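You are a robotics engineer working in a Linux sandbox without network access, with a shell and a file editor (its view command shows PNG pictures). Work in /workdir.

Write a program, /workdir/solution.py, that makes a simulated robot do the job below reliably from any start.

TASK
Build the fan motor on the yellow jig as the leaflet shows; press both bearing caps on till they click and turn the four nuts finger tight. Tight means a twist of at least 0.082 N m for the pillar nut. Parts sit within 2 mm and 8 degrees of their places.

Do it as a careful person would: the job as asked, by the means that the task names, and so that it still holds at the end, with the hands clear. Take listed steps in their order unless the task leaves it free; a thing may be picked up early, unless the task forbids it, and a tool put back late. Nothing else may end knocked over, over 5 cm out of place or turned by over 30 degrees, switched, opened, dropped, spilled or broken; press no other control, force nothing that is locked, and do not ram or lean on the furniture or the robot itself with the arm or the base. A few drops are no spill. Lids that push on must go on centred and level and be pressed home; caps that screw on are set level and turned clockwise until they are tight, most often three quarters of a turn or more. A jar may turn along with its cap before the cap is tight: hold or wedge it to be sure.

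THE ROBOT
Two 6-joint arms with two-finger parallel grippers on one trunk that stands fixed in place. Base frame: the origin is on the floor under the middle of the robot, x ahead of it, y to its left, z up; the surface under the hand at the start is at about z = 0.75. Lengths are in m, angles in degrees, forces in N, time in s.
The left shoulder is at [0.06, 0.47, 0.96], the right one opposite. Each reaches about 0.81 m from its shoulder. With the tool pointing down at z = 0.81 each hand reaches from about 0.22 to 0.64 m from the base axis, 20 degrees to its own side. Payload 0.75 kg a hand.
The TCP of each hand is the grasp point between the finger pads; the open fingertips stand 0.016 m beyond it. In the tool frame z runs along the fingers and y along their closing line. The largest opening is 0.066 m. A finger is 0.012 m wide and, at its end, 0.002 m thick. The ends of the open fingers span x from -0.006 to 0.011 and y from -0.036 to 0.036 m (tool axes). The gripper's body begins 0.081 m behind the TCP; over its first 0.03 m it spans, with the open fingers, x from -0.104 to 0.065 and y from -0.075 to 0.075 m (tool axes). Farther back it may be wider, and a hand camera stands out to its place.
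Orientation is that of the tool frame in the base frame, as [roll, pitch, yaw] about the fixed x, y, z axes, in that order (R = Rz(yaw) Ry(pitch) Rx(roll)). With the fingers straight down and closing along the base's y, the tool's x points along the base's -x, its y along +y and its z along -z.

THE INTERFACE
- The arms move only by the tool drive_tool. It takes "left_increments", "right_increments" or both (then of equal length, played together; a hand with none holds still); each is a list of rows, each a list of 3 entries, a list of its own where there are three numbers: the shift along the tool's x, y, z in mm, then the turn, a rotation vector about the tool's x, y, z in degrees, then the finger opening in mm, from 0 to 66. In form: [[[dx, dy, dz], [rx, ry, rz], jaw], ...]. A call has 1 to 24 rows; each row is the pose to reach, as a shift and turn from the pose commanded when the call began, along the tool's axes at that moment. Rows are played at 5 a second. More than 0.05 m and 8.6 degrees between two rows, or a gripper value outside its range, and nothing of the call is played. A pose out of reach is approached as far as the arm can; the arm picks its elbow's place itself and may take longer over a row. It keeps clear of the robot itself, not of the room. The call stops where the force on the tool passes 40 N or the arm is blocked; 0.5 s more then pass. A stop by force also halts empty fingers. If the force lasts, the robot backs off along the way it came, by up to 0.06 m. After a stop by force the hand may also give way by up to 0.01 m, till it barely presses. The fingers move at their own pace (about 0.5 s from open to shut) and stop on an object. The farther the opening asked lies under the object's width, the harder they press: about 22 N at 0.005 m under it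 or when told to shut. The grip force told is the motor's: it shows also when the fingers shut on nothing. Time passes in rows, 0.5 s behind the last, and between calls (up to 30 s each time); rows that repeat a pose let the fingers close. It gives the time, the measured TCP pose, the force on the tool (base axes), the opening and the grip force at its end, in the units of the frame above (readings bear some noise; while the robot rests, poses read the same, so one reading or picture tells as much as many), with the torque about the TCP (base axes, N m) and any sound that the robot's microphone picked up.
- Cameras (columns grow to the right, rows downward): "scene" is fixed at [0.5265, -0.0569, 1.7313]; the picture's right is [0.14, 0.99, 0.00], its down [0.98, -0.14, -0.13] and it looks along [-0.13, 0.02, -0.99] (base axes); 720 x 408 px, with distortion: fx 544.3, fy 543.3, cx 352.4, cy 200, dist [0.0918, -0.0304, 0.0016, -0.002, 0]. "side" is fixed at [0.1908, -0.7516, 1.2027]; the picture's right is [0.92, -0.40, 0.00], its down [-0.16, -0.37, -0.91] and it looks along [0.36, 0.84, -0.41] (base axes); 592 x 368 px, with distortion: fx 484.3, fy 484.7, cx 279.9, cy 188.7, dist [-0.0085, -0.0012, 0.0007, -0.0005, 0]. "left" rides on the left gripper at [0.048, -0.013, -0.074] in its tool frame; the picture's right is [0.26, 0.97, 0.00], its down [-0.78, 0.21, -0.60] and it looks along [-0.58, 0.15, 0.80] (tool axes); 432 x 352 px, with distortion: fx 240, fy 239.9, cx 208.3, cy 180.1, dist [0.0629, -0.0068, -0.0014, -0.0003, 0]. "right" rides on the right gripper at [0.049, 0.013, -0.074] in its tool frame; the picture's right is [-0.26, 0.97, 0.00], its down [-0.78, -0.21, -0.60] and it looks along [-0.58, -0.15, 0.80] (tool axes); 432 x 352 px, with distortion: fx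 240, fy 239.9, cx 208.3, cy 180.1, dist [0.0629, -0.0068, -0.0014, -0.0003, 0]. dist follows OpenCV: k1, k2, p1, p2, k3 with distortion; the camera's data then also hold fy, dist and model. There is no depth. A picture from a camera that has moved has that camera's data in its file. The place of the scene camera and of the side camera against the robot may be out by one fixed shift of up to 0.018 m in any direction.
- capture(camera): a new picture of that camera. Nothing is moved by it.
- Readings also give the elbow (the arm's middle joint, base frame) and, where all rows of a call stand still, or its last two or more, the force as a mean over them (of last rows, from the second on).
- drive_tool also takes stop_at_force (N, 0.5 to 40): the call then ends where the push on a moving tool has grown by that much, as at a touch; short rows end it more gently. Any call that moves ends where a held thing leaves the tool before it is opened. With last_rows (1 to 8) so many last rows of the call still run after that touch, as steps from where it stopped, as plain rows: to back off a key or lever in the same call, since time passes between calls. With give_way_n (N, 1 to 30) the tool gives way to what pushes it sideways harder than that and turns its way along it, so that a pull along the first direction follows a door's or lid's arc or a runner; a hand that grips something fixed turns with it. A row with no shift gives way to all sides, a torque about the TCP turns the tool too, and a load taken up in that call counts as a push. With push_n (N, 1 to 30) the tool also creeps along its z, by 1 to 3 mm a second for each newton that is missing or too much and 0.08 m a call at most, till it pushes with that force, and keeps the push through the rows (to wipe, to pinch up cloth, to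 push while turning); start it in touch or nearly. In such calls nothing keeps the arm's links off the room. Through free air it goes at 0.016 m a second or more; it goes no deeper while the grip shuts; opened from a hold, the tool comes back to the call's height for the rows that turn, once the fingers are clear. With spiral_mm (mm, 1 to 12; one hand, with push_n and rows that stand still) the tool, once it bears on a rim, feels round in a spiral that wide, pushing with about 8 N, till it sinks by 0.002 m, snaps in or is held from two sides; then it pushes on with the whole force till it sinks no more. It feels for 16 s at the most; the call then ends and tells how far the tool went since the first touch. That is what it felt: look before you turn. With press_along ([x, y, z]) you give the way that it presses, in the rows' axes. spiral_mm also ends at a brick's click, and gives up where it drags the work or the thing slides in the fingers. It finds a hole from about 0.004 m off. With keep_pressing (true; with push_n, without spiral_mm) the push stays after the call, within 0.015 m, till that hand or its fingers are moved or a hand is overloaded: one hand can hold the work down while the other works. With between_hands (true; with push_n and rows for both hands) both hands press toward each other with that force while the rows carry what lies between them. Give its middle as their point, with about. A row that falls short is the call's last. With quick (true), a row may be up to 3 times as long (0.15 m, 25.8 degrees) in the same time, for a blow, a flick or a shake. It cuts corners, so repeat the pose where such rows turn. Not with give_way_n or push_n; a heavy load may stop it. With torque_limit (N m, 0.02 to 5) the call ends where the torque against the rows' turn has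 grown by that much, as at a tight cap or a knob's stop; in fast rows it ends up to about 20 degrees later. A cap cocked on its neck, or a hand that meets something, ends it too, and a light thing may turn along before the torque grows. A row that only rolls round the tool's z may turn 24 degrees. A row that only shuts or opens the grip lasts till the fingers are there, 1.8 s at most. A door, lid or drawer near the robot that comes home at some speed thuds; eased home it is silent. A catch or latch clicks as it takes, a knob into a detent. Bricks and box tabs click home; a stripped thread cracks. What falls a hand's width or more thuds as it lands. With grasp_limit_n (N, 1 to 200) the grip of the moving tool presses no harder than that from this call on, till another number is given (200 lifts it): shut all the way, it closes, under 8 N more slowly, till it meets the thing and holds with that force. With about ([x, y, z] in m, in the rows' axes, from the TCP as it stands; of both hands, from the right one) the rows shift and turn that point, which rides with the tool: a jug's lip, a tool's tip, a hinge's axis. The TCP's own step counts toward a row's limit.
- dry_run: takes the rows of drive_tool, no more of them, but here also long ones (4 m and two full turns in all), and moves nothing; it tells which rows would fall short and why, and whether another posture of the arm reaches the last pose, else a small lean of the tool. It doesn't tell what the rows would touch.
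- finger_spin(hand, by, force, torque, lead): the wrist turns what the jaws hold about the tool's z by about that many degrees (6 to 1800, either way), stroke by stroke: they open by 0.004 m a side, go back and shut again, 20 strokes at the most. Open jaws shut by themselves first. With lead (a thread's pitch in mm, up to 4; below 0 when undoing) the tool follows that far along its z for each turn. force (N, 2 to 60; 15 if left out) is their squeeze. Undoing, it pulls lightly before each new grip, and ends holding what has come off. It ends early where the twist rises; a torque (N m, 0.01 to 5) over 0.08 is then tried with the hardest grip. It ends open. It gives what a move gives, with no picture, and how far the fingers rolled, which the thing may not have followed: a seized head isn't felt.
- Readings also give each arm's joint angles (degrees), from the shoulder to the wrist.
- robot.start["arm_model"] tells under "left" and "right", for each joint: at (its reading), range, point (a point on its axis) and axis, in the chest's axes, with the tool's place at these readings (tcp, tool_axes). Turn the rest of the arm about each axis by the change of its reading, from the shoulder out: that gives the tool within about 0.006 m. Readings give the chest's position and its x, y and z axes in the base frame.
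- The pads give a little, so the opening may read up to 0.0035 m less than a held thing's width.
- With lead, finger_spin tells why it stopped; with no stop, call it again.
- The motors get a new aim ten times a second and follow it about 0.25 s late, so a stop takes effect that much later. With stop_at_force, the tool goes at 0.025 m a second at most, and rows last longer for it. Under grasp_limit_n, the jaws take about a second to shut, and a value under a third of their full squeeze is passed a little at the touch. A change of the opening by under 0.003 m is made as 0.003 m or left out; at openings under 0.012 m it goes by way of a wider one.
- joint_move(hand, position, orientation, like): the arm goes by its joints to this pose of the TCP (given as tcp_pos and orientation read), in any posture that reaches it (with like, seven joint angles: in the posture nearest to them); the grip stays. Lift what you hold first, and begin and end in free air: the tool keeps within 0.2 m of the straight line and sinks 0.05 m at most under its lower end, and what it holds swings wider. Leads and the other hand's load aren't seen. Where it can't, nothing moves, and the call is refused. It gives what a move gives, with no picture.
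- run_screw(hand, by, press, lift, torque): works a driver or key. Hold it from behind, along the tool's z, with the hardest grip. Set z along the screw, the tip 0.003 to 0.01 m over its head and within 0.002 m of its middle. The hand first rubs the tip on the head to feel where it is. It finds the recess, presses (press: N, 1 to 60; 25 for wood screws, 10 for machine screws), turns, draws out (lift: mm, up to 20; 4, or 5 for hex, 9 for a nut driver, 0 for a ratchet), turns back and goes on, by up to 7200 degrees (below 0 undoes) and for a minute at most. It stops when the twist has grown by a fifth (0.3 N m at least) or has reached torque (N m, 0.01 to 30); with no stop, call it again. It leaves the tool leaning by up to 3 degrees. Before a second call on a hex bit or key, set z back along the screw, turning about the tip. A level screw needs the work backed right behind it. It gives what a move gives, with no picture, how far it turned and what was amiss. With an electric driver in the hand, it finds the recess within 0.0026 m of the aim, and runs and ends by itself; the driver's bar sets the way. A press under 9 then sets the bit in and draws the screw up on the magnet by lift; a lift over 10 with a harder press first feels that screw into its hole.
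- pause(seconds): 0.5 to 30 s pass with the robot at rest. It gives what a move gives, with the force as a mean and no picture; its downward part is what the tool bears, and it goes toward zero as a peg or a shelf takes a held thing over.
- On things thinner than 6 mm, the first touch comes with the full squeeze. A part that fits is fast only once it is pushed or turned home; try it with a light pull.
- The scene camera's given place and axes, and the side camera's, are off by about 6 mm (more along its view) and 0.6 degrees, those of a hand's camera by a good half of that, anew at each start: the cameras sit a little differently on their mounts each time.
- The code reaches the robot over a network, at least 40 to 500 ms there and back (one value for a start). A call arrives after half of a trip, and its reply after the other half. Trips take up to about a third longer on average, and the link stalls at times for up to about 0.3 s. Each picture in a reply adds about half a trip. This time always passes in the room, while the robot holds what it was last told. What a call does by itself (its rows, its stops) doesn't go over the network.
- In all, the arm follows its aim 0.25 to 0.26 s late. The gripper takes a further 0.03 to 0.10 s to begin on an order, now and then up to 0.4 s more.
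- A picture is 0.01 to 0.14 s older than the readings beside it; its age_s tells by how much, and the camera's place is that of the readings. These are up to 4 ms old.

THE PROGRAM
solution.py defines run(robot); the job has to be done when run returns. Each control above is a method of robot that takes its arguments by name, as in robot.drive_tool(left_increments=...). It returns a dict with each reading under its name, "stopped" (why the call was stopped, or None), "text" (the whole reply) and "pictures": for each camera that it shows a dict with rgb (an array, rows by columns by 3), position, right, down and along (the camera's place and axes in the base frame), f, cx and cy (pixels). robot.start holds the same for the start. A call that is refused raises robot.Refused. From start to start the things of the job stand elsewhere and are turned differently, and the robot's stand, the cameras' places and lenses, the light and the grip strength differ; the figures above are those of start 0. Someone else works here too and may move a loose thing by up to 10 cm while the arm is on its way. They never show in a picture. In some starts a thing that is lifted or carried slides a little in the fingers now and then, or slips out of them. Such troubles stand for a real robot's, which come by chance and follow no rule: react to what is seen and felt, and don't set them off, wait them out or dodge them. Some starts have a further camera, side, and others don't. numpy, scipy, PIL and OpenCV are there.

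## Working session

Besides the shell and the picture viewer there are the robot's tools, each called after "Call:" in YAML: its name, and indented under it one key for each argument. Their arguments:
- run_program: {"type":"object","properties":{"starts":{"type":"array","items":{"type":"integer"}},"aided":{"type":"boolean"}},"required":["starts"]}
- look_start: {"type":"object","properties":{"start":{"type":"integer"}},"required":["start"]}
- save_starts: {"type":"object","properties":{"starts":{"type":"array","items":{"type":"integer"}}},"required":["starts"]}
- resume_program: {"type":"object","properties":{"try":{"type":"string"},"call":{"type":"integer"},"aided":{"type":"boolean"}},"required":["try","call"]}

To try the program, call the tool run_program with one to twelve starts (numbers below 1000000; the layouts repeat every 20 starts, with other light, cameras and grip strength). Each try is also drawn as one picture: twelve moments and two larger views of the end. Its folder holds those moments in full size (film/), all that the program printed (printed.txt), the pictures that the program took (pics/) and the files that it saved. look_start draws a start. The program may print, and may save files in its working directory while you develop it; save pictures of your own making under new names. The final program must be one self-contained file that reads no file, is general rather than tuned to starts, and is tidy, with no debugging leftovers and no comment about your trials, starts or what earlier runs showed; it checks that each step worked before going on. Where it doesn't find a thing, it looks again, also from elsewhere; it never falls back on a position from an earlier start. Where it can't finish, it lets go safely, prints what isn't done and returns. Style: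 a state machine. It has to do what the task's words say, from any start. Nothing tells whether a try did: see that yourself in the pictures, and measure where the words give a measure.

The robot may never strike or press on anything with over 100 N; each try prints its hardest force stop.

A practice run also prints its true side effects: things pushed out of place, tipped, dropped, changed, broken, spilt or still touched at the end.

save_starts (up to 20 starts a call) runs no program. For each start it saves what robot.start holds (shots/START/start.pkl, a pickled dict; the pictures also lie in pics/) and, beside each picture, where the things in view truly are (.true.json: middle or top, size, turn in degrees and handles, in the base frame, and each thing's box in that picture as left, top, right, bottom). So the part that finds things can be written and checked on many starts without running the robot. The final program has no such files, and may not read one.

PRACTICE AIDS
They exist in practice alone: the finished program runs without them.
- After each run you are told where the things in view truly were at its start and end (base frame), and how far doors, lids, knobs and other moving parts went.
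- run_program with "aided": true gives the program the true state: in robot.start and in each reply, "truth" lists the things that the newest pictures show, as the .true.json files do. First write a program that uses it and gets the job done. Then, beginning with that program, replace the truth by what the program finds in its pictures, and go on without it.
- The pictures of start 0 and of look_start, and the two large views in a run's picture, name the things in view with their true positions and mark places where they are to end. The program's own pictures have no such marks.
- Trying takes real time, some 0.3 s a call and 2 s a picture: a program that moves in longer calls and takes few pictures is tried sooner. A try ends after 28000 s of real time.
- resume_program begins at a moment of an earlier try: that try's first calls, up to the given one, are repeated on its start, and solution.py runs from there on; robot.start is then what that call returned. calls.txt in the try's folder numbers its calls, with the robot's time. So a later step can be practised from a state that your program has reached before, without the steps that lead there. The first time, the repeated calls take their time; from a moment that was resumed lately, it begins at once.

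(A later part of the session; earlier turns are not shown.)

```bash
cd /workdir; cat src/a_geo.py src/b_vis.py
```

```text
import cv2
import numpy as np
from scipy.spatial import ConvexHull
from scipy.spatial.transform import Rotation as Rot

UP = np.array([0., 0., 1.])


def unit(v):
    return v / np.maximum(np.linalg.norm(v, axis=-1, keepdims=True), 1e-12)


def rv(v):
    """The rotation matrix of a rotation vector in degrees."""
    return cv2.Rodrigues(np.radians(np.asarray(v, float)))[0]


def to_rv(R):
    return Rot.from_matrix(R).as_rotvec(degrees=True)


def Ry(a):
    c, s = np.cos(np.radians(a)), np.sin(np.radians(a))
    return np.array([[c, 0, s], [0, 1, 0], [-s, 0, c]])


def Rz(a):
    c, s = np.cos(np.radians(a)), np.sin(np.radians(a))
    return np.array([[c, -s, 0], [s, c, 0], [0, 0, 1]])


def wrap(a, period=360):
    return (a + period / 2) % period - period / 2


def bearing(v):
    return np.degrees(np.arctan2(v[1], v[0]))


def slant(R):
    """How many degrees a frame's z leans from the vertical."""
    return np.degrees(np.arccos(np.clip(R[2, 2], -1, 1)))


def attitude(heading, tilt):
    """The tool's axes with its closing line level and its fingers pointing down and, by tilt, along heading."""
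    return Rz(heading) @ Ry(180 - tilt)


def corners(k):
    return [(k, k), (-k, k), (-k, -k), (k, -k)]
class Frame:
    """A rigid frame (mm). It may ride on a parent; with a prior, a fit may move it."""

    def __init__(self, R=None, p=(0, 0, 0), parent=None):
        self.R = np.eye(3) if R is None else np.array(R, float)
        self.p = np.array(p, float)
        self.parent = parent
        self.prior = None
        self.cov = None

    def world(self):
        if self.parent is None:
            return self.R, self.p
        R, p = self.parent.world()
        return R @ self.R, R @ self.p + p

    def chain(self):
        return [self] + (self.parent.chain() if self.parent else [])

    def loosen(self, shift, turn, lever=(0, 0, 0)):
        """Let a fit move the frame: spreads in mm and degrees, along the parent's axes, about a point."""
        sigma = np.r_[np.broadcast_to(shift, 3), np.radians(np.broadcast_to(turn, 3))]
        A = np.eye(6)
        A[:3, 3:] = np.cross(lever, np.eye(3)).T
        return self.believe(A @ np.diag(np.maximum(sigma, 1e-5) ** 2) @ A.T)

    def believe(self, cov):
        self.prior = (self.R.copy(), self.p.copy(), np.linalg.inv(cov))
        return self

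    def fix(self):
        self.prior = None
        return self

    def nudge(self, d):
        self.p = self.p + d[:3]
        self.R = Rot.from_rotvec(d[3:]).as_matrix() @ self.R

    def offset(self):
        R, p, _ = self.prior
        return np.r_[self.p - p, Rot.from_matrix(self.R @ R.T).as_rotvec()]

    def move_to(self, parent):
        R, p = self.world()
        A, b = parent.world() if parent else (np.eye(3), np.zeros(3))
        self.R, self.p, self.parent = A.T @ R, A.T @ (p - b), parent
        return self


class Shape:
    """What a camera can see of a solid: its rims, the outlines of its round walls, and what it hides."""

    def __init__(self, step=1.5):
        self.step = step
        self.points, self.tangents = np.zeros((0, 3)), np.zeros((0, 3))
        self.walls, self.slabs = np.zeros((0, 5)), np.zeros((0, 7))
        self.hulls = []

    def _count(self, length):
        return max(2, int(round(length / self.step)))

    def line(self, a, b, n=None):
        a, b = np.array(a, float), np.array(b, float)
        n = n or self._count(np.linalg.norm(b - a))
        t = (np.arange(n)[:, None] + .5) / n
        self.points = np.r_[self.points, a + t * (b - a)]
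        self.tangents = np.r_[self.tangents, np.tile((b - a) / n, (n, 1))]
        return self

    def ring(self, r, z, at=(0, 0), arc=(0, 360)):
        span = np.radians(arc[1] - arc[0])
        n = self._count(r * span)
        a = np.radians(arc[0]) + span * (np.arange(n) + .5) / n
        c, s = np.cos(a), np.sin(a)
        self.points = np.r_[self.points, np.c_[at[0] + r * c, at[1] + r * s, z + 0 * a]]
        self.tangents = np.r_[self.tangents, np.c_[-s, c, 0 * a] * r * span / n]
        return self

    def square(self, half, corner, z):
        k = half - corner
        for turn in (0, 90, 180, 270):
            A = Rz(turn)
            self.line(A @ [half, -k, z], A @ [half, k, z])
            if corner > 1:
                self.ring(corner, z, (A @ [k, k, 0])[:2], (turn, turn + 90))
        return self

    def wall(self, r, z0, z1, at=(0, 0)):
        n = self._count(z1 - z0)
        z = z0 + (z1 - z0) * (np.arange(n) + .5) / n
        self.walls = np.r_[self.walls, [[at[0], at[1], h, r, (z1 - z0) / n] for h in z]]
        return self

    def slab(self, half, z0, z1, corner=None, hole=0., at=(0, 0)):
        self.slabs = np.r_[self.slabs, [[at[0], at[1], half, half if corner is None else corner, hole, z0, z1]]]
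        return self

    def tube(self, r, z0, z1, hole=0., at=(0, 0)):
        self.ring(r, z0, at).ring(r, z1, at).wall(r, z0, z1, at).slab(r, z0, z1, hole=hole, at=at)
        return self.ring(hole, z1, at) if hole else self

    def block(self, half, corner, z0, z1, hole=0., foot=True):
        self.square(half, corner, z1).slab(half, z0, z1, corner, hole)
        if foot:
            self.square(half, corner, z0)
        for at in corners(half - corner):
            self.wall(corner, z0, z1, at)
        return self

    def hull(self, points):
        self.hulls.append(np.unique(ConvexHull(points).equations.round(6), axis=0))
        return self

    def edges(self, eye):
        """Edge points and tangents, with the walls' outlines as seen from the eye."""
        w = self.walls
        if not len(w):
            return self.points, self.tangents
        d = eye[:2] - w[:, :2]
        a = np.arctan2(d[:, 1], d[:, 0])
        b = np.arccos(np.minimum(w[:, 3] / np.maximum(np.hypot(*d.T), 1e-6), 1))
        a, w = np.r_[a + b, a - b], np.r_[w, w]
        P = w[:, :3] + w[:, 3:4] * np.c_[np.cos(a), np.sin(a), 0 * a]
        return np.r_[self.points, P], np.r_[self.tangents, w[:, 4:5] * UP]

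    def hides(self, P, eye):
        """Which of these points the solid hides from the eye."""
        D = eye - P
        D[np.abs(D) < 1e-6] = 1e-6
        hidden = np.zeros(len(P), bool)
        if len(self.slabs):
            s = self.slabs[:, None, :]
            ta, tb = (s[..., 5] + .15 - P[:, 2]) / D[:, 2], (s[..., 6] - .15 - P[:, 2]) / D[:, 2]
            ox, oy = P[:, 0] - s[..., 0], P[:, 1] - s[..., 1]
            dd = D[:, 0] ** 2 + D[:, 1] ** 2
            mid = -(ox * D[:, 0] + oy * D[:, 1]) / dd
            outer = (s[..., 2] - s[..., 3]) * 1.4143 + s[..., 3]
            chord = np.sqrt(np.maximum(mid ** 2 + (outer ** 2 - ox ** 2 - oy ** 2) / dd, 0))
            t0 = np.maximum(np.maximum(np.minimum(ta, tb), mid - chord), 0)
            t1 = np.minimum(np.minimum(np.maximum(ta, tb), mid + chord), 1)
            k, i = np.nonzero(t1 > t0)
            t = t0[k, i, None] + (t1 - t0)[k, i, None] * np.linspace(0, 1, 11)
            x, y = ox[k, i, None] + t * D[i, :1], oy[k, i, None] + t * D[i, 1:2]
            half, corner, hole = self.slabs[k, 2:5].T[..., None]
            qx, qy = np.abs(x) - half + corner, np.abs(y) - half + corner
            depth = corner - np.hypot(np.maximum(qx, 0), np.maximum(qy, 0)) - np.minimum(np.maximum(qx, qy), 0)
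            hidden[i[((depth > .12) & ((np.hypot(x, y) > hole + .12) | (hole == 0))).any(1)]] = True
        for planes in self.hulls:
            out, rate = P @ planes[:, :3].T + planes[:, 3], D @ planes[:, :3].T
            t = -out / np.where(np.abs(rate) < 1e-9, 1e-9, rate)
            hidden |= np.where(rate < 0, t, 0).max(1, initial=0) < np.where(rate >= 0, t, 1).min(1, initial=1)
        return hidden

    def distance(self, P):
        """How far each of these points lies outside the solid's slabs."""
        s = self.slabs[:, None, :]
        x, y = P[:, 0] - s[..., 0], P[:, 1] - s[..., 1]
        qx, qy = np.abs(x) - s[..., 2] + s[..., 3], np.abs(y) - s[..., 2] + s[..., 3]
        out = np.hypot(np.maximum(qx, 0), np.maximum(qy, 0)) + np.minimum(np.maximum(qx, qy), 0) - s[..., 3]
        out = np.maximum(out, np.where(s[..., 4] > 0, s[..., 4] - np.hypot(x, y), -99))
        over = np.maximum(s[..., 5] - P[:, 2], P[:, 2] - s[..., 6])
        return (np.hypot(np.maximum(out, 0), np.maximum(over, 0)) + np.minimum(np.maximum(out, over), 0)).min(0, initial=99)


class Body(Frame):
    def __init__(self, shape, R=None, p=(0, 0, 0), parent=None, name=''):
        super().__init__(R, p, parent)
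        self.shape, self.name = shape, name


class View:
    """A picture, its lens and the frame of its camera."""

    def __init__(self, pic, frame, screens=()):
        self.rgb = pic['rgb']
        self.frame, self.screens = frame, list(screens)
        self.focal = np.array([pic['f'], pic.get('fy', pic['f'])])
        self.centre = np.array([pic['cx'], pic['cy']])
        self.dist = np.array(pic.get('dist', np.zeros(5)), float)
        self.size = np.array(self.rgb.shape[1::-1])
        img = cv2.GaussianBlur(self.rgb.astype(np.float32), (0, 0), .6)
        self.img = img
        level = cv2.GaussianBlur(img.mean(2), (0, 0), 2.)[..., None] + 25
        slopes = []
        for dx, dy in ((1, 0), (0, 1)):
            g = cv2.Scharr(img, cv2.CV_32F, dx, dy) / 32
            shade = (g * img).sum(2, keepdims=True) / ((img * img).sum(2, keepdims=True) + 1) * img
            slopes.append((shade + 2.5 * (g - shade)) / level)
        self.gx, self.gy = slopes

    def local(self, X):
        R, p = self.frame.world()
        return (X - p) @ R

    def pixels(self, C):
        xy = C[..., :2] / np.maximum(C[..., 2:], 1e-3)
        xy = np.clip(xy, -2, 2)
        x, y = xy[..., 0], xy[..., 1]
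        k1, k2, p1, p2, k3 = self.dist
        r2 = x * x + y * y
        rr = np.minimum(r2, 1.6)
        k = 1 + rr * (k1 + rr * (k2 + rr * k3))
        return np.stack([x * k + 2 * p1 * x * y + p2 * (r2 + 2 * x * x),
                         y * k + p1 * (r2 + 2 * y * y) + 2 * p2 * x * y], -1) * self.focal + self.centre

    def project(self, X):
        return self.pixels(self.local(np.asarray(X, float)))

    def inside(self, uv, margin=2):
        return ((uv > margin) & (uv < self.size - 1 - margin)).all(-1)

    def rays(self, uv):
        K = np.array([[self.focal[0], 0, self.centre[0]], [0, self.focal[1], self.centre[1]], [0, 0, 1]])
        xy = cv2.undistortPoints(np.asarray(uv, float).reshape(-1, 1, 2), K, self.dist)[:, 0]
        return unit(np.c_[xy, np.ones(len(xy))] @ self.frame.world()[0].T)

    @staticmethod
    def sample(img, uv):
        flat = np.ascontiguousarray(uv, np.float32).reshape(-1, uv.shape[-2] if uv.ndim > 2 else 1, 2)
        out = [cv2.remap(img, flat[k:k + 30000], None, cv2.INTER_LINEAR) for k in range(0, len(flat), 30000)]
        return np.concatenate(out).reshape(uv.shape[:-1] + img.shape[2:])

    def strength(self, uv, n):
        """How clear an edge with normal n is at these pixels."""
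        gx, gy = self.sample(self.gx, uv), self.sample(self.gy, uv)
        nx, ny = n[..., :1].astype(np.float32), n[..., 1:].astype(np.float32)
        across, along = gx * nx + gy * ny, gy * nx - gx * ny
        return np.sqrt((across * across).sum(-1)) - .8 * np.sqrt((along * along).sum(-1))

    def clear(self, X, bodies):
        """Which of these points nothing hides."""
        eye = self.frame.world()[1]
        seen = np.ones(len(X), bool)
        for b in list(bodies) + [s for s in self.screens if s not in bodies]:
            R, p = b.world()
            if seen.any():
                seen[seen] = ~b.shape.hides((X[seen] - p) @ R, (eye - p) @ R)
        return seen


class Edges:
    """The edge points of some bodies that a view shows, and where the picture has them."""

    def __init__(self, view, bodies, others=()):
        self.view, self.bodies = view, bodies
        eye = view.frame.world()[1]
        P, X, T, who = [], [], [], []
        for k, b in enumerate(bodies):
            R, p = b.world()
            a, t = b.shape.edges((eye - p) @ R)
            P.append(a), X.append(a @ R.T + p), T.append(t @ R.T), who.append(np.full(len(a), k))
        P, X, T, who = map(np.concatenate, (P, X, T, who))
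        C = view.local(X)
        uv = view.pixels(C)
        keep = (C[:, 2] > 15) & view.inside(uv, 3)
        keep[keep] = view.clear(X[keep], list(bodies) + [b for b in others if b not in bodies])
        self.index = np.nonzero(keep)[0]
        self.P, self.who, self.uv = P[keep], who[keep], uv[keep]
        t = view.project(X[keep] + T[keep] * .5) - view.project(X[keep] - T[keep] * .5)
        self.share = np.minimum(np.linalg.norm(t, axis=1) / 3, 1.3)
        self.normal = unit(t) @ [[0, 1], [-1, 0]]
        self.target, self.weight = self.uv, np.zeros(len(self.uv))

    def seek(self, span):
        """Look along each normal, up to span pixels, for the edge."""
        if not len(self.uv):
            return self
        s = np.arange(-np.ceil(span) - .5, np.ceil(span) + 1, .5)
        at = self.uv[:, None] + s[:, None] * self.normal[:, None]
        m = self.view.strength(at, self.normal[:, None])
        a, b, c = m[:, :-2], m[:, 1:-1], m[:, 2:]
        clarity = np.maximum(b, 0) ** 2 / (b * b + .05 ** 2)
        score = np.where((b >= a) & (b > c), clarity * np.sqrt(np.abs(b)) * np.exp(-(s[1:-1] / span) ** 2 * 1.5), 0)
        k, i = score.argmax(1), np.arange(len(m))
        fine = .25 * (a[i, k] - c[i, k]) / np.minimum(a[i, k] - 2 * b[i, k] + c[i, k], -1e-9)
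        self.target = self.uv + (s[1:-1][k] + np.clip(fine, -.3, .3))[:, None] * self.normal
        self.weight = np.where(score[i, k] > 0, clarity[i, k], 0) * self.share
        return self

    def points(self):
        X = np.empty_like(self.P)
        for k, b in enumerate(self.bodies):
            R, p = b.world()
            X[self.who == k] = self.P[self.who == k] @ R.T + p
        return X

    def misses(self, X=None):
        return ((self.view.project(self.points() if X is None else X) - self.target) * self.normal).sum(1)

    def signs(self, frame):
        """1 where a frame carries the edge point, -1 where it carries the camera, 0 where both or neither."""
        return np.array([frame in b.chain() for b in self.bodies], float)[self.who] - (frame in self.view.frame.chain())

    def rows(self, free):
        """The misses in pixels and their slopes against the free frames."""
        X = self.points()
        C = self.view.local(X)
        n = self.normal * self.view.focal / C[:, 2:]
        g = np.c_[n, -(n * C[:, :2]).sum(1) / C[:, 2]] @ self.view.frame.world()[0].T
        J = np.zeros((len(X), 6 * len(free)))
        for j, f in enumerate(free):
            sign = self.signs(f)
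            i = np.nonzero(sign)[0]
            A = f.parent.world()[0] if f.parent else np.eye(3)
            J[i, 6 * j:6 * j + 6] = sign[i, None] * np.c_[g[i] @ A, np.cross(X[i] - f.world()[1], g[i]) @ A]
        return self.misses(X), J

    def agreement(self, body=None, within=.9):
        """The share of the expected edges that the picture shows, and their length in pixels."""
        i = np.ones(len(self.who), bool) if body is None else self.who == self.bodies.index(body)
        total = self.share[i].sum()
        return (self.weight * (np.abs(self.misses()) < within))[i].sum() / max(total, 1e-6), 3 * total


def fit(sightings, free, others=(), spans=(5, 3, 2, 1.5)):
    """Move the free frames till the bodies' edges lie on those in the pictures. sightings: (view, bodies)."""
    for span in spans:
        found = [Edges(view, bodies, others).seek(span) for view, bodies in sightings]
        for scale in (span * .6, span * .4, span * .3):
            H, g = np.zeros((6 * len(free),) * 2), np.zeros(6 * len(free))
            for e in found:
                r, J = e.rows(free)
                w = e.weight / (1 + (r / scale) ** 2) ** 2 / max(scale, .8) ** 2
                H += J.T @ (J * w[:, None])
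                g += J.T @ (w * r)
            for j, f in enumerate(free):
                k = slice(6 * j, 6 * j + 6)
                H[k, k] += f.prior[2]
                g[k] += f.prior[2] @ f.offset()
            cov = np.linalg.inv(H)
            step = -cov @ g
            for j, f in enumerate(free):
                k = slice(6 * j, 6 * j + 6)
                f.nudge(step[k])
                f.cov = cov[k, k]
    return found


BINS = 8


def nearest_edges(view):
    """For each direction of an edge's normal and each pixel: the nearest pixel with such an edge."""
    if not hasattr(view, 'nearest'):
        xx, yy, xy = (view.gx ** 2).sum(2), (view.gy ** 2).sum(2), (view.gx * view.gy).sum(2)
        angle = .5 * np.arctan2(2 * xy, xx - yy)
        size = np.sqrt(np.hypot(xx - yy, 2 * xy)) * 4000
        ridge = cv2.Canny((size * np.cos(angle)).astype(np.int16), (size * np.sin(angle)).astype(np.int16),
                          110, 200, L2gradient=True) > 0
        view.nearest = np.zeros((BINS, *angle.shape, 2), np.int16)
        for k in range(BINS):
            on = ridge & (np.abs(np.cos(angle - k * np.pi / BINS)) > np.cos(.85 * np.pi / BINS))
            on[0, 0] = True
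            label = cv2.distanceTransformWithLabels((~on).astype(np.uint8), cv2.DIST_L2, 3,
                                                    labelType=cv2.DIST_LABEL_PIXEL)[1]
            view.nearest[k] = np.argwhere(on)[:, ::-1][label - 1]
    return view.nearest


def search(sightings, frame, others=(), tries=200, spread=1.):
    """Try many poses of a frame within its prior, draw each toward the pictures' edges and keep the best."""
    sets = []
    for view, bodies in sightings:
        e = Edges(view, bodies, others)
        sign = e.signs(frame)
        share = e.share * (sign != 0)
        if share.sum() > 3:
            i = np.unique(np.searchsorted(np.cumsum(share), np.linspace(.001, .999, 320) * share.sum()))
            bins = np.round(np.arctan2(*e.normal[i].T[::-1]) / np.pi * BINS).astype(int) % BINS
            sets.append((view, e.points()[i], sign[i[0]], e.rows([frame])[1][i], e.normal[i], bins, share.sum() / len(i)))
    info, now, origin = frame.prior[2], frame.offset(), frame.world()[1]
    axes = frame.parent.world()[0] if frame.parent else np.eye(3)
    D = np.random.default_rng(0).standard_normal((tries, 6)) @ np.linalg.cholesky(np.linalg.inv(info)).T * spread - now
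    D[0] = 0
    for scale in (14, 10, 7, 5, 4, 4, 3, 2.5, 2, 1.5, 1.5) if sets else ():
        H, g = np.tile(info, (len(D), 1, 1)), (D + now) @ info
        score = -.5 * (g * (D + now)).sum(1)
        shift, turn = D[:, None, :3] @ axes.T, Rot.from_rotvec(D[:, 3:] @ axes.T).as_matrix()
        for view, X, sign, J, normal, bins, share in sets:
            moved = (X - origin) @ turn.transpose(0, 2, 1) + shift if sign > 0 else (X - origin - shift) @ turn
            at = view.project(moved + origin)
            x, y = np.moveaxis(np.clip(np.round(at), 0, view.size - 1).astype(int), 2, 0)
            miss = at - nearest_edges(view)[bins, y, x]
            near = share / (1 + (miss ** 2).sum(2) / scale ** 2) ** 2
            H += (near @ (J[:, :, None] * J[:, None]).reshape(-1, 36)).reshape(-1, 6, 6) / scale ** 2
            g += (near * (miss * normal).sum(2)) @ J / scale ** 2
            score += near.sum(1)
        D -= np.linalg.solve(H, g[..., None])[..., 0]
        if scale <= 4:
            D = D[np.argsort(-score)[:len(D) // 2 + 1]]
    frame.nudge(D[0])
```

```bash
cd /workdir; cat src/c_arm.py src/d_parts.py
```

```text
UPPER_ARM, FOREARM, HAND = np.array([60., 0., 300.]), 300., 199.7
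CAMERA_MOUNT = {'left': ([-31.15, -24.0, 72.46], [48.5, -12.9, -72.9]),
                'right': ([-25.68, -33.4, 100.8], [48.5, 12.9, -73.6])}
OPEN = 66.
SAG = np.array([0, .13, .07, .08, .1, 0])
FRICTION, LOAD_FRICTION = np.array([.17, 0, .3, .15, .15, .15]), np.array([0, .095, 0, 0, 0, 0])
NUDGES = np.stack(np.meshgrid(*[np.linspace(-1.5, 1.5, 7)] * 3), -1).reshape(-1, 3)
ERRORS = np.r_[.8, 1, 1, 2.5, 2.5, 2.5, 3, 3, 3, .7, .7, .7, 6, 6, 3, .3, .3, .4, .4, .4, .4, .15, .15, .15]
LOCAL = slice(18, 24)


def finger_edges(side):
    m = np.array([1, side, 1])
    return (Shape().line([10.9, 0, 16.1] * m, [1, 0, 16.1] * m, 14)
            .line([10.9, 1.63, 16.1] * m, [19.5, 23.74, -30] * m, 40)
            .line([1, 0, 16.1] * m, [-19.05, 5.47, -40] * m, 40))


def skin(sections, step):
    """Points on a solid whose cross-sections (z, x0, x1, y0, y1) are rectangles."""
    sections, points = np.array(sections, float), []
    for z in np.linspace(sections[0, 0], sections[-1, 0], int(np.ptp(sections[:, 0]) / step) + 2):
        x0, x1, y0, y1 = (np.interp(z, sections[:, 0], column) for column in sections.T[1:])
        x, y = np.meshgrid(*(np.linspace(a, b, int((b - a) / step) + 2) for a, b in ((x0, x1), (y0, y1))))
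        rim = (x == x0) | (x == x1) | (y == y0) | (y == y1) | (z == sections[-1, 0])
        points.append(np.c_[x[rim], y[rim], np.full(rim.sum(), z)])
    return np.concatenate(points)


FINGER = [(-72, -18, 18, 7.5, 25), (-52, -24, 28, 7, 26), (-44, -21.5, 30, 6.7, 26), (-36, -18.5, 27.5, 6, 24.6),
          (16.1, 1, 10.9, 0, 1.6)]
FINGER_SKIN = skin(FINGER, 2.5)
HAND_SKIN = np.r_[skin([(-115, -28, 28, -76, 76), (-72, -20, 20, -72, 72)], 6),
                  skin([(-98, 20, 68, -28, 28), (-68, 38, 62, -26, 26)], 6),
                  skin([(-150, -105, -28, -28, 28), (-95, -105, -55, -28, 28)], 8),
                  skin([(-240, -35, 35, -35, 35), (-115, -30, 30, -30, 30)], 10)]
PINCH = np.array([5.9, 0, 14.])


def finger_solid(side):
    m = np.array([1, side, 1])
    blade = [[11.5, -.6, 16.7], [.4, -.6, 16.7], [11.5, 2.2, 16.7], [.4, 2.2, 16.7], [22.3, 5.7, -40], [22.3, 28.5, -40],
             [-20.5, 4.9, -40], [-20.5, 27, -40], [-27, 7, -60], [-27, 27, -60], [21, 8, -72], [21, 28, -72]]
    knee = [[x, y, z] for x, z in ((21, -34), (30, -43), (32, -50), (28, -58), (15, -62), (15, -36)) for y in (6, 28)]
    return Shape().hull(blade * m).hull(knee * m)


FINGERS = {side: finger_solid(side) for side in (1, -1)}


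def clearance(R, p, gap, bodies):
    """The least distance between a hand at this pose and some bodies."""
    finger = FINGER_SKIN + [0, gap / 2, 0]
    X = np.r_[finger, finger * [1, -1, 1], HAND_SKIN] @ R.T + p
    least = 30.
    for body in bodies:
        A, b = body.world()
        P = (X - b) @ A
        slabs = body.shape.slabs
        if len(slabs):
            wide = (np.abs(slabs[:, :2]).max(1) + slabs[:, 2]).max() + least
            near = (np.abs(P[:, :2]).max(1) < wide) & (P[:, 2] < slabs[:, 6].max() + least)
            least = body.shape.distance(P[near]).min(initial=least)
    return least


class Arm:
    """One arm: its kinematics, what the camera has shown of their errors, and moves that allow for its friction."""

    def __init__(self, robot, name):
        self.robot, self.name = robot, name
        self.side = 1 if name == 'right' else -1
        self.shoulder = np.array([60., -470. * self.side, 960.])
        self.errors, self.doubt = np.zeros(len(ERRORS)), np.diag(ERRORS ** 2)
        self.errors[6] = -2.3
        self.take(robot.start)
        self.seen_at, self.goal, self.aim = self.q, self.q, None
        self.sense, self.trim, self.way = np.zeros(6), np.zeros((2, 6)), np.zeros(6)
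        self.jaw = self.gap
        self.mount = self.find_mount(robot.start['pictures'][name])

    def forward(self, q):
        """The tool's axes and place at these joint angles, and their slopes (mm and degrees per degree)."""
        s = self.side
        R1 = Rz(s * q[0])
        R3 = R1 @ Ry(q[1] + q[2])
        elbow = self.shoulder + R1 @ Ry(q[1]) @ UPPER_ARM
        wrist = elbow + R3[:, 2] * FOREARM
        R5 = R3 @ Rz(s * q[3]) @ Ry(q[4])
        p = wrist + R5[:, 2] * HAND
        axes = np.array([s * UP, R1[:, 1], R1[:, 1], s * R3[:, 2], R5[:, 1], s * R5[:, 2]])
        levers = p - np.array([self.shoulder, self.shoulder, elbow, wrist, wrist, wrist])
        return R5 @ Rz(s * q[5]), p, np.c_[np.radians(np.cross(axes, levers)), axes].T

    def inverse(self, R, p):
        """The joint angles for a pose; beyond the reach, those of the stretched arm."""
        w = p - R[:, 2] * HAND - self.shoulder
        a, b = np.linalg.norm(UPPER_ARM), FOREARM
        bend = np.arccos(np.clip((w @ w - a * a - b * b) / (2 * a * b), -1, 1))
        crook = np.arctan2(UPPER_ARM[0], UPPER_ARM[2])
        q1 = np.degrees(np.arctan2(np.hypot(*w[:2]), w[2]) - np.arctan2(b * np.sin(bend), a + b * np.cos(bend)) - crook)
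        q2 = np.degrees(bend + crook)
        M = (Rz(bearing(w)) @ Ry(q1 + q2)).T @ R
        return np.array([self.side * bearing(w), q1, q2, self.side * bearing(M[:, 2]), slant(M),
                         self.side * bearing([-M[2, 0], M[2, 1]])])

    def take(self, reply):
        """Note the readings of a reply."""
        n = self.name
        self.read(np.delete(reply[n + '_joint angles'], 2),
                  Rot.from_euler('xyz', reply[n + '_orientation'], degrees=True).as_matrix(),
                  np.array(reply[n + '_tcp_pos']) * 1000)
        self.gap = reply[n + '_finger_gap'] * 1000
        self.force = np.array(reply.get(n + '_mean force', reply[n + '_wrist_force']))
        self.torque = np.array(reply[n + '_wrist_torque'])

    def read(self, q, R, p):
        A, b, J = self.forward(q)
        self.q = q + np.linalg.solve(J.T @ J + np.eye(6), J.T @ np.r_[p - b, to_rv(R @ A.T)])

    def pose(self, q=None, errors=None):
        """Where the tool truly is at these joint readings."""
        e = self.errors if errors is None else errors
        R, p, _ = self.forward((self.q if q is None else q) + e[:6])
        base = rv(e[15:18])
        return (rv(e[21:24]) @ base @ R @ rv(e[9:12]),
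                base @ (p + R @ e[6:9] - self.shoulder) + self.shoulder + e[12:15] + e[18:21])

    def joints(self, R, p):
        """The joint readings at which the tool truly has this pose."""
        e = self.errors
        base = rv(e[15:18])
        A = base.T @ rv(e[21:24]).T @ R @ rv(e[9:12]).T
        return self.inverse(A, base.T @ (p - self.shoulder - e[12:15] - e[18:21]) + self.shoulder - A @ e[6:9]) - e[:6]

    def command(self, q, sense):
        """The command that brings the joints to q against gravity and, in the sense that they move, friction."""
        load = -self.forward(q)[2][2]
        trim = self.trim[0] * (1 - sense) / 2 + self.trim[1] * (1 + sense) / 2
        return q - load * SAG + (FRICTION + np.abs(load) * LOAD_FRICTION) * sense - trim

    def head_for(self, q):
        self.sense = np.clip(self.sense + (q - self.goal) / .08, -1, 1)
        self.goal = q
        return self.command(q, self.sense)

    def jump(self, q):
        """A short move through free air by an absolute command, which is more exact than rows are."""
        self.aim = self.head_for(q)
        R, p, _ = self.forward(self.aim)
        self.reply = self.robot.joint_move(hand=self.name, position=list(p / 1000), like=list(np.insert(self.aim, 2, 0)),
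                                           orientation=list(Rot.from_matrix(R).as_euler('xyz', degrees=True)))
        self.take(self.reply)

    def way_down(self, q, height):
        """The joints' travel for sinking by this height, with a slight turn of the tool so that none stands still."""
        ways = np.c_[np.tile(-height * UP, (len(NUDGES), 1)), NUDGES] @ np.linalg.inv(self.forward(q)[2]).T
        lively = np.minimum(np.abs(ways) / [.25, .4, .5, .7, .7, .3], 1).min(1)
        return ways[np.argmax(lively - .15 * np.linalg.norm(NUDGES, axis=1))]

    def settle(self, R, p, across=.5, along=.8, height=8, tries=4):
        """Come down on a pose, again if need be, till the tool is this near to it. Returns the miss."""
        shift = np.zeros(3)
        for k in range(tries):
            q = self.joints(R, p + shift)
            self.way = self.way_down(q, height)
            self.jump(q - self.way)
            self.jump(q)
            miss = self.pose()[1] - p
            if np.hypot(*miss[:2]) < across and abs(miss[2]) < along:
                break
            self.trim[(self.sense > 0) * 1, range(6)] += np.clip(self.q - q, -.5, .5) * .3
            shift -= np.clip(miss, -4, 4) * (.65 if k == 0 else .35)
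        self.way = self.way / height
        return miss

    def drive(self, aims, jaws=None, **options):
        """Play joint commands, one a row. Returns why the arm stopped early, if it did."""
        jaws = np.broadcast_to(self.jaw if jaws is None else jaws, len(aims))
        for k in range(0, len(aims), 24):
            A, b, _ = self.forward(self.aim)
            poses = [self.forward(q)[:2] for q in aims[k:k + 24]]
            rows = [[list(A.T @ (p - b)), list(to_rv(A.T @ R)), float(jaw)] for (R, p), jaw in zip(poses, jaws[k:])]
            self.reply = self.robot.drive_tool(**{self.name + '_increments': rows}, **options)
            self.take(self.reply)
            self.aim, self.jaw = aims[k + len(rows) - 1], rows[-1][2]
            if self.reply['stopped']:
                return self.reply['stopped']

    def follow(self, path, jaws=None, **options):
        """Go through these joint readings, one a row, with each joint's friction taken up ahead of it."""
        aims = [self.head_for(q) for q in path]
        rows, openings, last = [], [], self.aim
        for q, jaw in zip(aims, np.broadcast_to(self.jaw if jaws is None else jaws, len(aims))):
            n = self.rows_between(last, q, 44, 7.5)
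            rows += [last + (q - last) * (k + 1) / n for k in range(n)]
            openings += [jaw] * n
            last = q
        return self.drive(rows, openings, **options)

    def rows_between(self, q0, q1, mm, degrees):
        rates = [self.forward(q)[2] @ (q1 - q0) for q in np.linspace(q0, q1, 1 if np.abs(q1 - q0).max() < 5 else 5)]
        return int(max(max(np.linalg.norm(r[:3]) / mm, np.linalg.norm(r[3:]) / degrees) for r in rates)) + 1

    def line(self, R, p, pace, start=None):
        """Joint readings along a straight way to a pose, at pace mm a row, slowing toward the end."""
        A, b = start or self.pose(self.goal)
        turn = to_rv(R @ A.T)
        n = int(max(np.linalg.norm(p - b) / pace, np.linalg.norm(turn) / min(pace, 6))) + 1
        steps = np.r_[np.ones(n - 1), .6, .3, .1]
        return [self.joints(rv(turn * t) @ A, b + (p - b) * t) for t in np.cumsum(steps) / steps.sum()]

    def go(self, R, p, pace=12, jaw=None):
        return self.follow(self.line(R, p, pace), jaw)

    def swing(self, R, p, jaw=None):
        """Go by the joints to a pose in free air."""
        q = self.joints(R, p)
        n = self.rows_between(self.goal, q, 32, 7)
        steps = np.r_[.5, np.ones(max(n - 1, 0)), .6, .3, .1]
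        return self.follow([self.goal + (q - self.goal) * t for t in np.cumsum(steps) / steps.sum()], jaw)

    def grip(self, jaw, **options):
        return self.drive([self.aim] * 2, jaw, **options)

    def find_mount(self, pic):
        """Where the camera truly sits on the gripper, from the open fingers in its picture."""
        camera = Frame(rv(CAMERA_MOUNT[self.name][0]), CAMERA_MOUNT[self.name][1]).loosen(4, .35)
        sightings = [(View(pic, camera), [Body(finger_edges(s), p=(0, s * self.gap / 2, 0)) for s in (1, -1)])]
        search(sightings, camera)
        self.mount_match = fit(sightings, [camera], spans=(4, 3, 2, 1.5))[0].agreement()[0]
        return camera.fix()

    def look(self, pic=None):
        """A view from the hand's camera; its tool frame is as loose as the arm's errors are unknown."""
        pic = pic or self.robot.capture(camera=self.name)['pictures'][self.name]
        u, _, v = np.linalg.svd(np.c_[pic['right'], pic['down'], pic['along']])
        R = u @ v @ rv(CAMERA_MOUNT[self.name][0]).T
        self.read(self.q, R, np.array(pic['position']) * 1000 - R @ CAMERA_MOUNT[self.name][1])
        tool = Frame()
        view = View(pic, Frame(self.mount.R, self.mount.p, tool),
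                    [Body(FINGERS[s], p=(0, s * self.gap / 2, 0), parent=tool) for s in (1, -1)])
        view.tool, view.arm, view.q = tool, self, self.q
        return self.expect(view)

    def expect(self, view):
        """Set a view's tool frame to what the readings and the known errors make of it."""
        keep = np.ones(len(ERRORS))
        keep[LOCAL] = np.exp(-np.linalg.norm(view.q - self.seen_at) / 60)
        self.errors, self.seen_at = self.errors * keep, view.q
        self.doubt = self.doubt * np.outer(keep, keep) + np.diag((1 - keep ** 2) * ERRORS ** 2)
        R, p = view.tool.R, view.tool.p = self.pose(view.q)
        nudged = [self.pose(view.q, self.errors + d) for d in np.eye(len(ERRORS)) * .01]
        view.slopes = np.array([np.r_[b - p, np.radians(to_rv(A @ R.T))] for A, b in nudged]).T / .01
        noise = np.diag(np.r_[[.2] * 3, np.radians([.08] * 3)] ** 2)
        view.tool.believe(view.slopes @ self.doubt @ view.slopes.T + noise)
        return view

    def learn(self, view):
        """Take over what a fit has made of a view's tool frame."""
        info = view.tool.prior[2]
        gain = self.doubt @ view.slopes.T @ info
        self.errors = self.errors + gain @ view.tool.offset()
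        self.doubt = self.doubt - gain @ (np.linalg.inv(info) - view.tool.cov) @ gain.T
ROD_PITCH, ROD_RADIUS, ROD_TOP, JIG_TOP = 22.5, 2.25, 95.3, 23.8


def jig_shape():
    s = Shape(3).block(50.3, 6.8, 0, JIG_TOP).ring(6.3, JIG_TOP)
    for at in corners(ROD_PITCH):
        s.wall(ROD_RADIUS, JIG_TOP, ROD_TOP - 3, at).slab(ROD_RADIUS, JIG_TOP, ROD_TOP, at=at)
    return s


def plate(z0, z1, hole=0., corner=5.4, bore=2.9):
    s = Shape(2).block(29.05, corner, z0, z1, hole)
    for at in corners(ROD_PITCH):
        s.ring(bore, z1, at)
    return s


def nut_shape():
    s = Shape().ring(2.35, 17.8)
    tips = [Rz(60 * k) @ [6.83, 0, 0] for k in range(6)]
    for a, b in zip(tips, np.roll(tips, 1, 0)):
        s.line(a, b).line(a + 17.8 * UP, b + 17.8 * UP).line(a, a + 17.8 * UP)
    return s.slab(5.9, 0, 17.8).hull([a * .98 + z * UP for a in tips for z in (.1, 17.7)])


SHAPES = {
    'jig': jig_shape(),
    'rear bell': plate(0, 19.5, 25.2).slab(29, 0, 3.7, 5.4, 4.8).ring(25.2, 19.5).ring(25.2, 3.9).ring(8.45, 4.6),
    'front bell': plate(0, 19.8).ring(8.55, 21.5).ring(4.85, 19.8),
    'stator': plate(0, 19.7, corner=5, bore=2.8).slab(23, 19.7, 27, hole=18),
    'armature': Shape(2).tube(17.5, 0, 21.7).wall(3.7, 21.7, 96.9).ring(3.7, 96.9).slab(3.7, 21.7, 96.9),
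    'bush': Shape().ring(6.6, 10.4).ring(4, 10.4).wall(7.25, 3, 8).ring(6.6, 0).slab(6.6, 0, 10.4).slab(7.25, 2.5, 8.5),
    'felt': Shape().tube(11.4, 0, 7.1, 7.8).ring(7.8, 0),
    'cap': Shape().tube(14.7, 0, 12.6, 5.75),
    'spacer': Shape().tube(7.5, 0, 13, 4.4),
    'washer': Shape().tube(6.45, 0, 1.9),
    'nut': nut_shape(),
}
```

```bash
cd /workdir; cat dev/lab.py; cat solution.py; cat build.py
```

```text
"""experiment helpers on top of core (true map)"""
import pickle,sys,os,time,glob
from core import *
import core
np.set_printoptions(precision=2,suppress=True,linewidth=200)
MAT=758.
class Tap:
    """counts and logs calls"""
    def __init__(s,robot,n=0): s.r=robot; s.n=n; s.log=[]; s.start=robot.start; s.Refused=robot.Refused
    def __getattr__(s,k):
        if k.startswith('__') or k in('r','n','log'): raise AttributeError(k)
        f=getattr(s.r,k)
        def g(**kw):
            o=f(**kw); s.n+=1
            extra=[l for l in o['text'].split('\n') if not l.startswith(('clock','left_','right_','chest','stops so','stopped in'))]
            if k!='capture':
                n=kw.get('hand') or ('left' if 'left_increments' in kw else 'right')
                print(s.n,k[:5],n[0],len(kw.get(n+'_increments',())),o['clock'],np.array(o[n+'_tcp_pos'])*1000,o[n+'_joint angles'],o[n+'_wrist_force'],o[n+'_finger_gap'],file=open('trace.txt','a'))
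            if k!='capture' and (extra or o['stopped']): print('   !!',s.n,k,str(o['stopped'])[:90],extra)
            s.log.append((s.n,k,kw,{a:b for a,b in o.items() if a not in('text','arm_model')})); return o
        return g
def true_map():
    W={}
    def add(name,kind,x,y,z=0): W[name]=Body(SHAPES[kind],p=(x,y,MAT+z),name=name)
    add('jig','jig',520.2,-60)
    for n,x,y,z in [('front bell',475,-195,0),('rear bell',475,75,0),('stator',585,75,10.1),('armature',595,165,34.3),('spacer',595,215,0)]: add(n,n,x,y,z)
    for k,x,y,y2 in (('bush',455,155,-275),('felt',455,208,-328),('cap',515,175,-295)): add(k+'L',k,x,y); add(k+'R',k,x,y2)
    for k in range(4): add('washer%d'%k,'washer',570,-175-48*k,10.4); add('nut%d'%k,'nut',620,-175-48*k,1.8)
    s=Shape(8); c=[(114.1,307.5),(-114.1,307.5),(-114.1,-307.5),(114.1,-307.5)]
    for k in range(4): s.line((*c[k],3.7),(*c[k-1],3.7))
    W['tray']=Body(s,p=(535.2,-57,MAT),name='tray')
    W['block']=Body(Shape(2).block(17.66,1.01,0,30.9),p=(595,165,MAT),name='block')
    return W
def draw(view,bodies,others=(),s=2,crop=None,gamma=.7,span=2,flip=True):
    im=cv2.resize((255*(view.rgb[...,::-1]/255.)**gamma).astype(np.uint8),None,fx=s,fy=s,interpolation=cv2.INTER_CUBIC)
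    if bodies:
      e=Edges(view,bodies,others).seek(span); r=e.misses()
      for uv,w,m in zip(e.uv,e.weight/np.maximum(e.share,1e-6),r):
        c=(0,255,0) if w>.3 and abs(m)<.7 else ((0,255,255) if w>.3 else (255,0,255))
        cv2.circle(im,tuple(np.round((uv+.5)*s-.5).astype(int)),0 if s<3 else 1,c,-1)
    if crop is not None:
        x,y,w,h=[int(v*s) for v in crop]; x=max(0,min(x,im.shape[1]-w)); y=max(0,min(y,im.shape[0]-h)); im=im[y:y+h,x:x+w]
    return np.ascontiguousarray(im[::-1,::-1]) if flip else im
class Lab:
    def __init__(s,robot):
        s.t=Tap(robot); s.W=true_map(); s.L=Arm(s.t,'left'); s.R=Arm(s.t,'right'); s.held={}
        for a in (s.L,s.R):
            v=a.look(robot.start['pictures'][a.name]); B=list(s.W.values())
            search([(v,B)],v.tool,tries=800); e=fit([(v,B)],[v.tool],spans=(4,3,2,1.5)); a.learn(v)
            print(a.name,'mount',a.mount.p,round(a.mount_match,2),'match',round(e[0].agreement()[0],2))
        [a.jump(a.joints(a.pose()[0],a.pose()[1]+8*UP)) for a in (s.L,s.R)]
    def see(s,a,loose=(),tag='',quiet=False):
        v=a.look(); B=[b for b in s.W.values()]; free=[v.tool]
        for h in s.held.values(): 
            if h[0] is not a: h[1].parent=Frame(*h[0].pose())
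        if a.name in s.held:
            h=s.held[a.name][1]; h.parent=v.tool
        fixed=[b for b in B if v.tool not in b.chain() and b not in loose]
        search([(v,fixed)],v.tool,others=B,tries=60)
        for b in loose: search([(v,[b])],b,others=B,tries=100)
        e=fit([(v,B)],free+list(loose),spans=(3,2,1.5))[0]
        d=v.tool.offset(); a.learn(v)
        if not quiet: print(s.t.n,'see',tag,round(e.agreement()[0],2),'surprise',d[:3],np.degrees(d[3:]),*[(b.name,round(e.agreement(b)[0],2)) for b in loose])
        cv2.imwrite('o%03d_%s.png'%(s.t.n,tag),draw(v,B)); return v
    def err(s,a,tag=''):
        R,p=a.pose(); A,b=a.pose(a.goal)
        print(s.t.n,tag,'err',p-b,to_rv(R@A.T),'dq',a.q-a.goal,'F',a.force,'gap',round(a.gap,1))
    def save(s,tag='end'):
        r,log=s.t.r,s.t.log; pickle.dump(log,open('log.pkl','wb'))
        st,rf=s.t.start,s.t.Refused; s.t.r=s.t.start=s.t.Refused=None; s.t.log=[]
        pickle.dump(s,open('state_%s.pkl'%tag,'wb')); s.t.r,s.t.log,s.t.start,s.t.Refused=r,log,st,rf; print('SAVED',tag,s.t.n)
def resume(robot,run,tag='end'):
    s=pickle.load(open(glob.glob('/workdir/runs/%s*'%run)[0]+'/state_%s.pkl'%tag,'rb')); s.t.r=robot; s.t.start=robot.start; s.t.Refused=robot.Refused
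    for a in (s.L,s.R):
        if a.trim.ndim==1: a.trim=np.zeros((2,6))
    return s
def grasp_pose(b,heading,tilt,height,depth=3):
    """pad point (depth mm behind the tips) on the part's axis at this height"""
    R=attitude(heading,tilt); return R,b.world()[1]+height*UP-R@[5.5,0,16.1-depth]
def carry(b,R,p):
    """tool pose that puts held body b at (R,p)"""
    A=R@b.R.T; return A,p-A@b.p
def where(a,b):
    R,p=a.pose(); return R@b.R,R@b.p+p
def centre(a):
    a.sense=np.zeros(6); a.goal=a.q; return a.drive([a.command(a.q,0)])
def settle(a,R,p,tol=(.5,.8),back=8,tries=4,**kw):
    if np.linalg.norm(a.pose()[1]-p)>back+8: a.go(R,p+(back+3)*UP,pace=10)
    n=a.robot.n; e=a.settle(R,p,tol[0],tol[1],back,tries); print(a.robot.n,'settle',(a.robot.n-n)//2,e); return e
def sink(a,mm,n=3): return a.follow([a.goal+a.way*mm*t for t in np.linspace(0,1,n+1)[1:]])
def pick(s,a,name,heading,tilt,height,width,x=5.9,tol=(1,1),lift=40,**kw):
    b=s.W[name]; R=attitude(heading,tilt); P=lambda:b.world()[1]+height*UP-R@[x,0,16.1]
    now=a.pose(); 
    if now[1][2]<900: a.go(now[0],np.r_[now[1][:2],915],pace=25)
    a.swing(R,np.r_[P()[:2],915],jaw=min(66,width+14)); a.go(R,P()+25*UP,pace=25)
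    s.see(a,[b.loosen((2,2,.01),(.01,.01,3))],tag='pre')
    settle(a,R,P(),tol); a.grip(0,**kw); print('gap',a.gap,a.reply[a.name+'_finger_force'],a.force)
    b.move_to(Frame(*a.pose())); b.p[1]=0; s.held[a.name]=(a,b); p0=b.p.copy(); a.goal=a.q
    a.go(R,a.pose()[1]+lift*UP,pace=8); s.see(a,[b.loosen((1,.3,1),(2,4,2))],tag='up'); print('in hand',p0,b.p,to_rv(b.world()[0]))
    return b
def let_go(s,a,jaw):
    b=s.held.pop(a.name)[1]; b.parent=Frame(*a.pose()); b.move_to(None); a.grip(jaw); return b
def rise(a,z=915,jaw=None):
    R,p=a.pose(a.goal)
    if p[2]<z-3: a.go(R,np.r_[p[:2],z],pace=20,jaw=jaw)
def park(s,a):
    rise(a,890)
    if a.name=='left': a.swing(attitude(-65,40),np.array([465,55,885.]),jaw=66)
    else: a.swing(attitude(65,35),np.array([465,-170,885.]),jaw=66)
def away(s,a):
    rise(a,900); a.swing(attitude(30*a.side,25),np.array([400,-230*a.side,930.]))
def both(s,a,b,tag,prior=((1,.4,1),(1.5,3,1.5))):
    """held part b seen by both hands"""
    o=s.L if a is s.R else s.R; v=a.look(); w=o.look(); B=list(s.W.values()); b.parent=v.tool; w.screens+=v.screens
    fixed=[x for x in B if x is not b]
    for u in (v,w): search([(u,fixed)],u.tool,others=B,tries=60); fit([(u,fixed)],[u.tool],others=B,spans=(3,2))
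    p0,R0=b.p.copy(),b.R.copy(); b.loosen(*prior); search([(v,[b]),(w,[b])],b,others=B,tries=100)
    e=fit([(v,B),(w,B)],[v.tool,w.tool,b],spans=(3,2,1.5)); d=v.tool.offset(); a.learn(v); o.learn(w)
    print(s.t.n,'both',tag,*['%.2f/%.2f'%(x.agreement()[0],x.agreement(b)[0]) for x in e],'sur',d[:3],'slid',b.p-p0,to_rv(b.R@R0.T),'at',b.world()[1]-s.W['jig'].p,to_rv(b.world()[0]))
    c=lambda u:np.r_[u.project(b.world()[1])-[100,85],200,170]
    cv2.imwrite('o%03d_%s.png'%(s.t.n,tag),np.hstack([draw(u,B,s=4,crop=c(u)) for u in (v,w)])); return v,w
def level(b,heading=None):
    """upright pose for a held round part with the tool at this heading"""
    up=b.R[:,2]; y=unit(np.array([0,1,0.])-up*up[1]); x=np.cross(y,up)
    return Rz(heading)@np.c_[x,y,up].T
def wiggle(a,R,p,radii=(1,1.6,2.2),n=7):
    a.follow([a.joints(R,p+r*np.array([np.cos(t),np.sin(t),0])) for r in radii for t in np.arange(n)*2*np.pi/n]+[a.joints(R,p)])
def insert(s,a,b,pose,base,entry,final,hover=6,over=7,look=True,tol=(.6,1.5),pace=3):
    """pose(): tool attitude; base: xy target at mat level; entry/final: heights of the part's origin"""
    T=lambda z:(pose(),base+z*UP-pose()@b.p)
    for k in range(2):
        settle(a,*T(entry+hover),tol=tol,back=8)
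        if look: both(s,a,b,'hov')
        e=where(a,b)[1]-base
        if np.hypot(*e[:2])<tol[0]+.2: break
    z=max(entry-over,final-2)
    a.follow(a.line(*T(z),pace)); e=where(a,b)[1]-base; print(s.t.n,'down',e,'want',z,a.force)
    if e[2]>z+(entry-z)*.6:
        wiggle(a,*T(z)); e=where(a,b)[1]-base; print(s.t.n,'wiggled',e,a.force)
        if e[2]>z+(entry-z)*.6: return False
    if z>final-2: a.follow(a.line(*T(final-2),6)); e=where(a,b)[1]-base; print(s.t.n,'home',e,'want',final,a.force)
    return True
def check(s,b,tag,prior=((2,2,2),(4,4,.01)),arms=None):
    V=[a.look() for a in arms or (s.L,s.R)]; B=list(s.W.values()); fixed=[x for x in B if x is not b]
    if len(V)>1: V[0].screens,V[1].screens=V[0].screens+V[1].screens,V[0].screens+V[1].screens
    for u in V: search([(u,fixed)],u.tool,others=B,tries=60); fit([(u,fixed)],[u.tool],others=B,spans=(3,2))
    b.loosen(*prior); search([(u,[b]) for u in V],b,others=B,tries=200)
    e=fit([(u,B) for u in V],[u.tool for u in V]+[b],spans=(3,2,1.5))
    for u in V: u.arm.learn(u)
    print(s.t.n,'check',tag,*['%.2f/%.2f'%(x.agreement()[0],x.agreement(b)[0]) for x in e],'at',b.world()[1]-s.W['jig'].p,to_rv(b.world()[0]))
    c=lambda u:np.r_[u.project(b.world()[1]+5*UP)-[60,50],120,100]
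    cv2.imwrite('o%03d_%s.png'%(s.t.n,tag),np.hstack([draw(u,B,s=5,crop=c(u)) for u in V]))
def drop_in(s,a,b,heading,z,width,final,down=4):
    J=s.W['jig'].p; T=lambda z:(level(b,heading),np.r_[s.W['rear bell'].p[:2],J[2]+z]-level(b,heading)@b.p)
    rise(a,885); a.go(*T(112),pace=20); s.see(a,[b.loosen((1,.3,1),(2,4,2))],tag='over',quiet=True)
    a.go(*T(z+14),pace=12); both(s,a,b,'hov')
    settle(a,*T(z)); print('F',a.force); sink(a,down); print('F',a.force,where(a,b)[1]-J); both(s,a,b,'low')
    let_go(s,a,width+4); a.go(a.pose(a.goal)[0],a.pose(a.goal)[1]+45*UP,pace=8); a.grip(45)
    b.R=np.eye(3); b.p=J+final*UP; check(s,b,b.name)
STIFF=np.array([1.5,4.3,4.2,1.4,1.2,1.])
def press(s,a,b,heading,tilt,gap=18):
    A=attitude(heading,tilt); top=b.world()[1]+12.6*UP
    settle(a,A,top+2*UP-A@[10.9,0,16.1],tol=(1,1.5)); sink(a,2); q=a.q; c=a.aim
    give=-np.degrees(a.forward(q)[2][2])/1000/STIFF; last=0
    for F in (6,11,16,21,26,31):
        a.drive([c+give*f for f in np.linspace(last,F,3)[1:]]); last=F; A,p=a.pose()
        print(s.t.n,F,a.force,p+A@[10.9,0,16.1]-top,[k for k in a.reply if not k.startswith(('left','right','chest'))][3:])
        if 'heard' in a.reply or a.force[2]>33: break
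    a.drive([c+give*f for f in np.linspace(last,0,3)[1:]]); a.go(A,p+25*UP,pace=8)
def ferry(s,name,tilt,h,foot,lift=45,t2=22):
    L,R,W=s.L,s.R,s.W
    away(s,R)
    b=pick(s,L,name,0,tilt,h,58,lift=lift,tol=(1.2,1.2))
    spot=np.array([365,0,750.+foot])
    A,p=carry(b,np.eye(3),spot)
    L.go(A,p+55*UP,pace=20); L.go(A,p+8*UP,pace=10); s.see(L,[b.loosen((1,.3,1),(2,4,2))],tag='ferry'); A,p=carry(b,np.eye(3),spot)
    L.go(A,p-3*UP,pace=3); s.err(L,'set'); print(where(L,b)[1]); let_go(s,L,66); s.err(L,'open'); b.R=Rz(bearing(b.R[:,0]))
    rise(L,850); check(s,b,'ferried',(1.5,(3,3,3)),[L]); park(s,L)
    return pick(s,R,name,0,t2,h,58,lift=45,tol=(1.2,1.2))
import sys; sys.path.insert(0,'/workdir/dev')
from lab import *
def run(robot):
    s=resume(robot,'023'); L,R,W=s.L,s.R,s.W; J=W['jig'].p
    L.grip(18); press(s,L,W['capL'],-45,37); rise(L,860); L.grip(45); check(s,W['capL'],'pressed'); W['capL'].fix()
    s.save('pressed')
    away(s,R); b=pick(s,L,'stator',0,29,11,58,lift=45,tol=(1.2,1.2)); s.save()
import glob,sys
src='\n\n'.join(open(f).read().strip('\n')+'\n' for f in sorted(glob.glob('/workdir/src/*.py')))
open('/workdir/dev/core.py','w').write(src)
if len(sys.argv)>1: open('/workdir/solution.py','w').write(src)
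```

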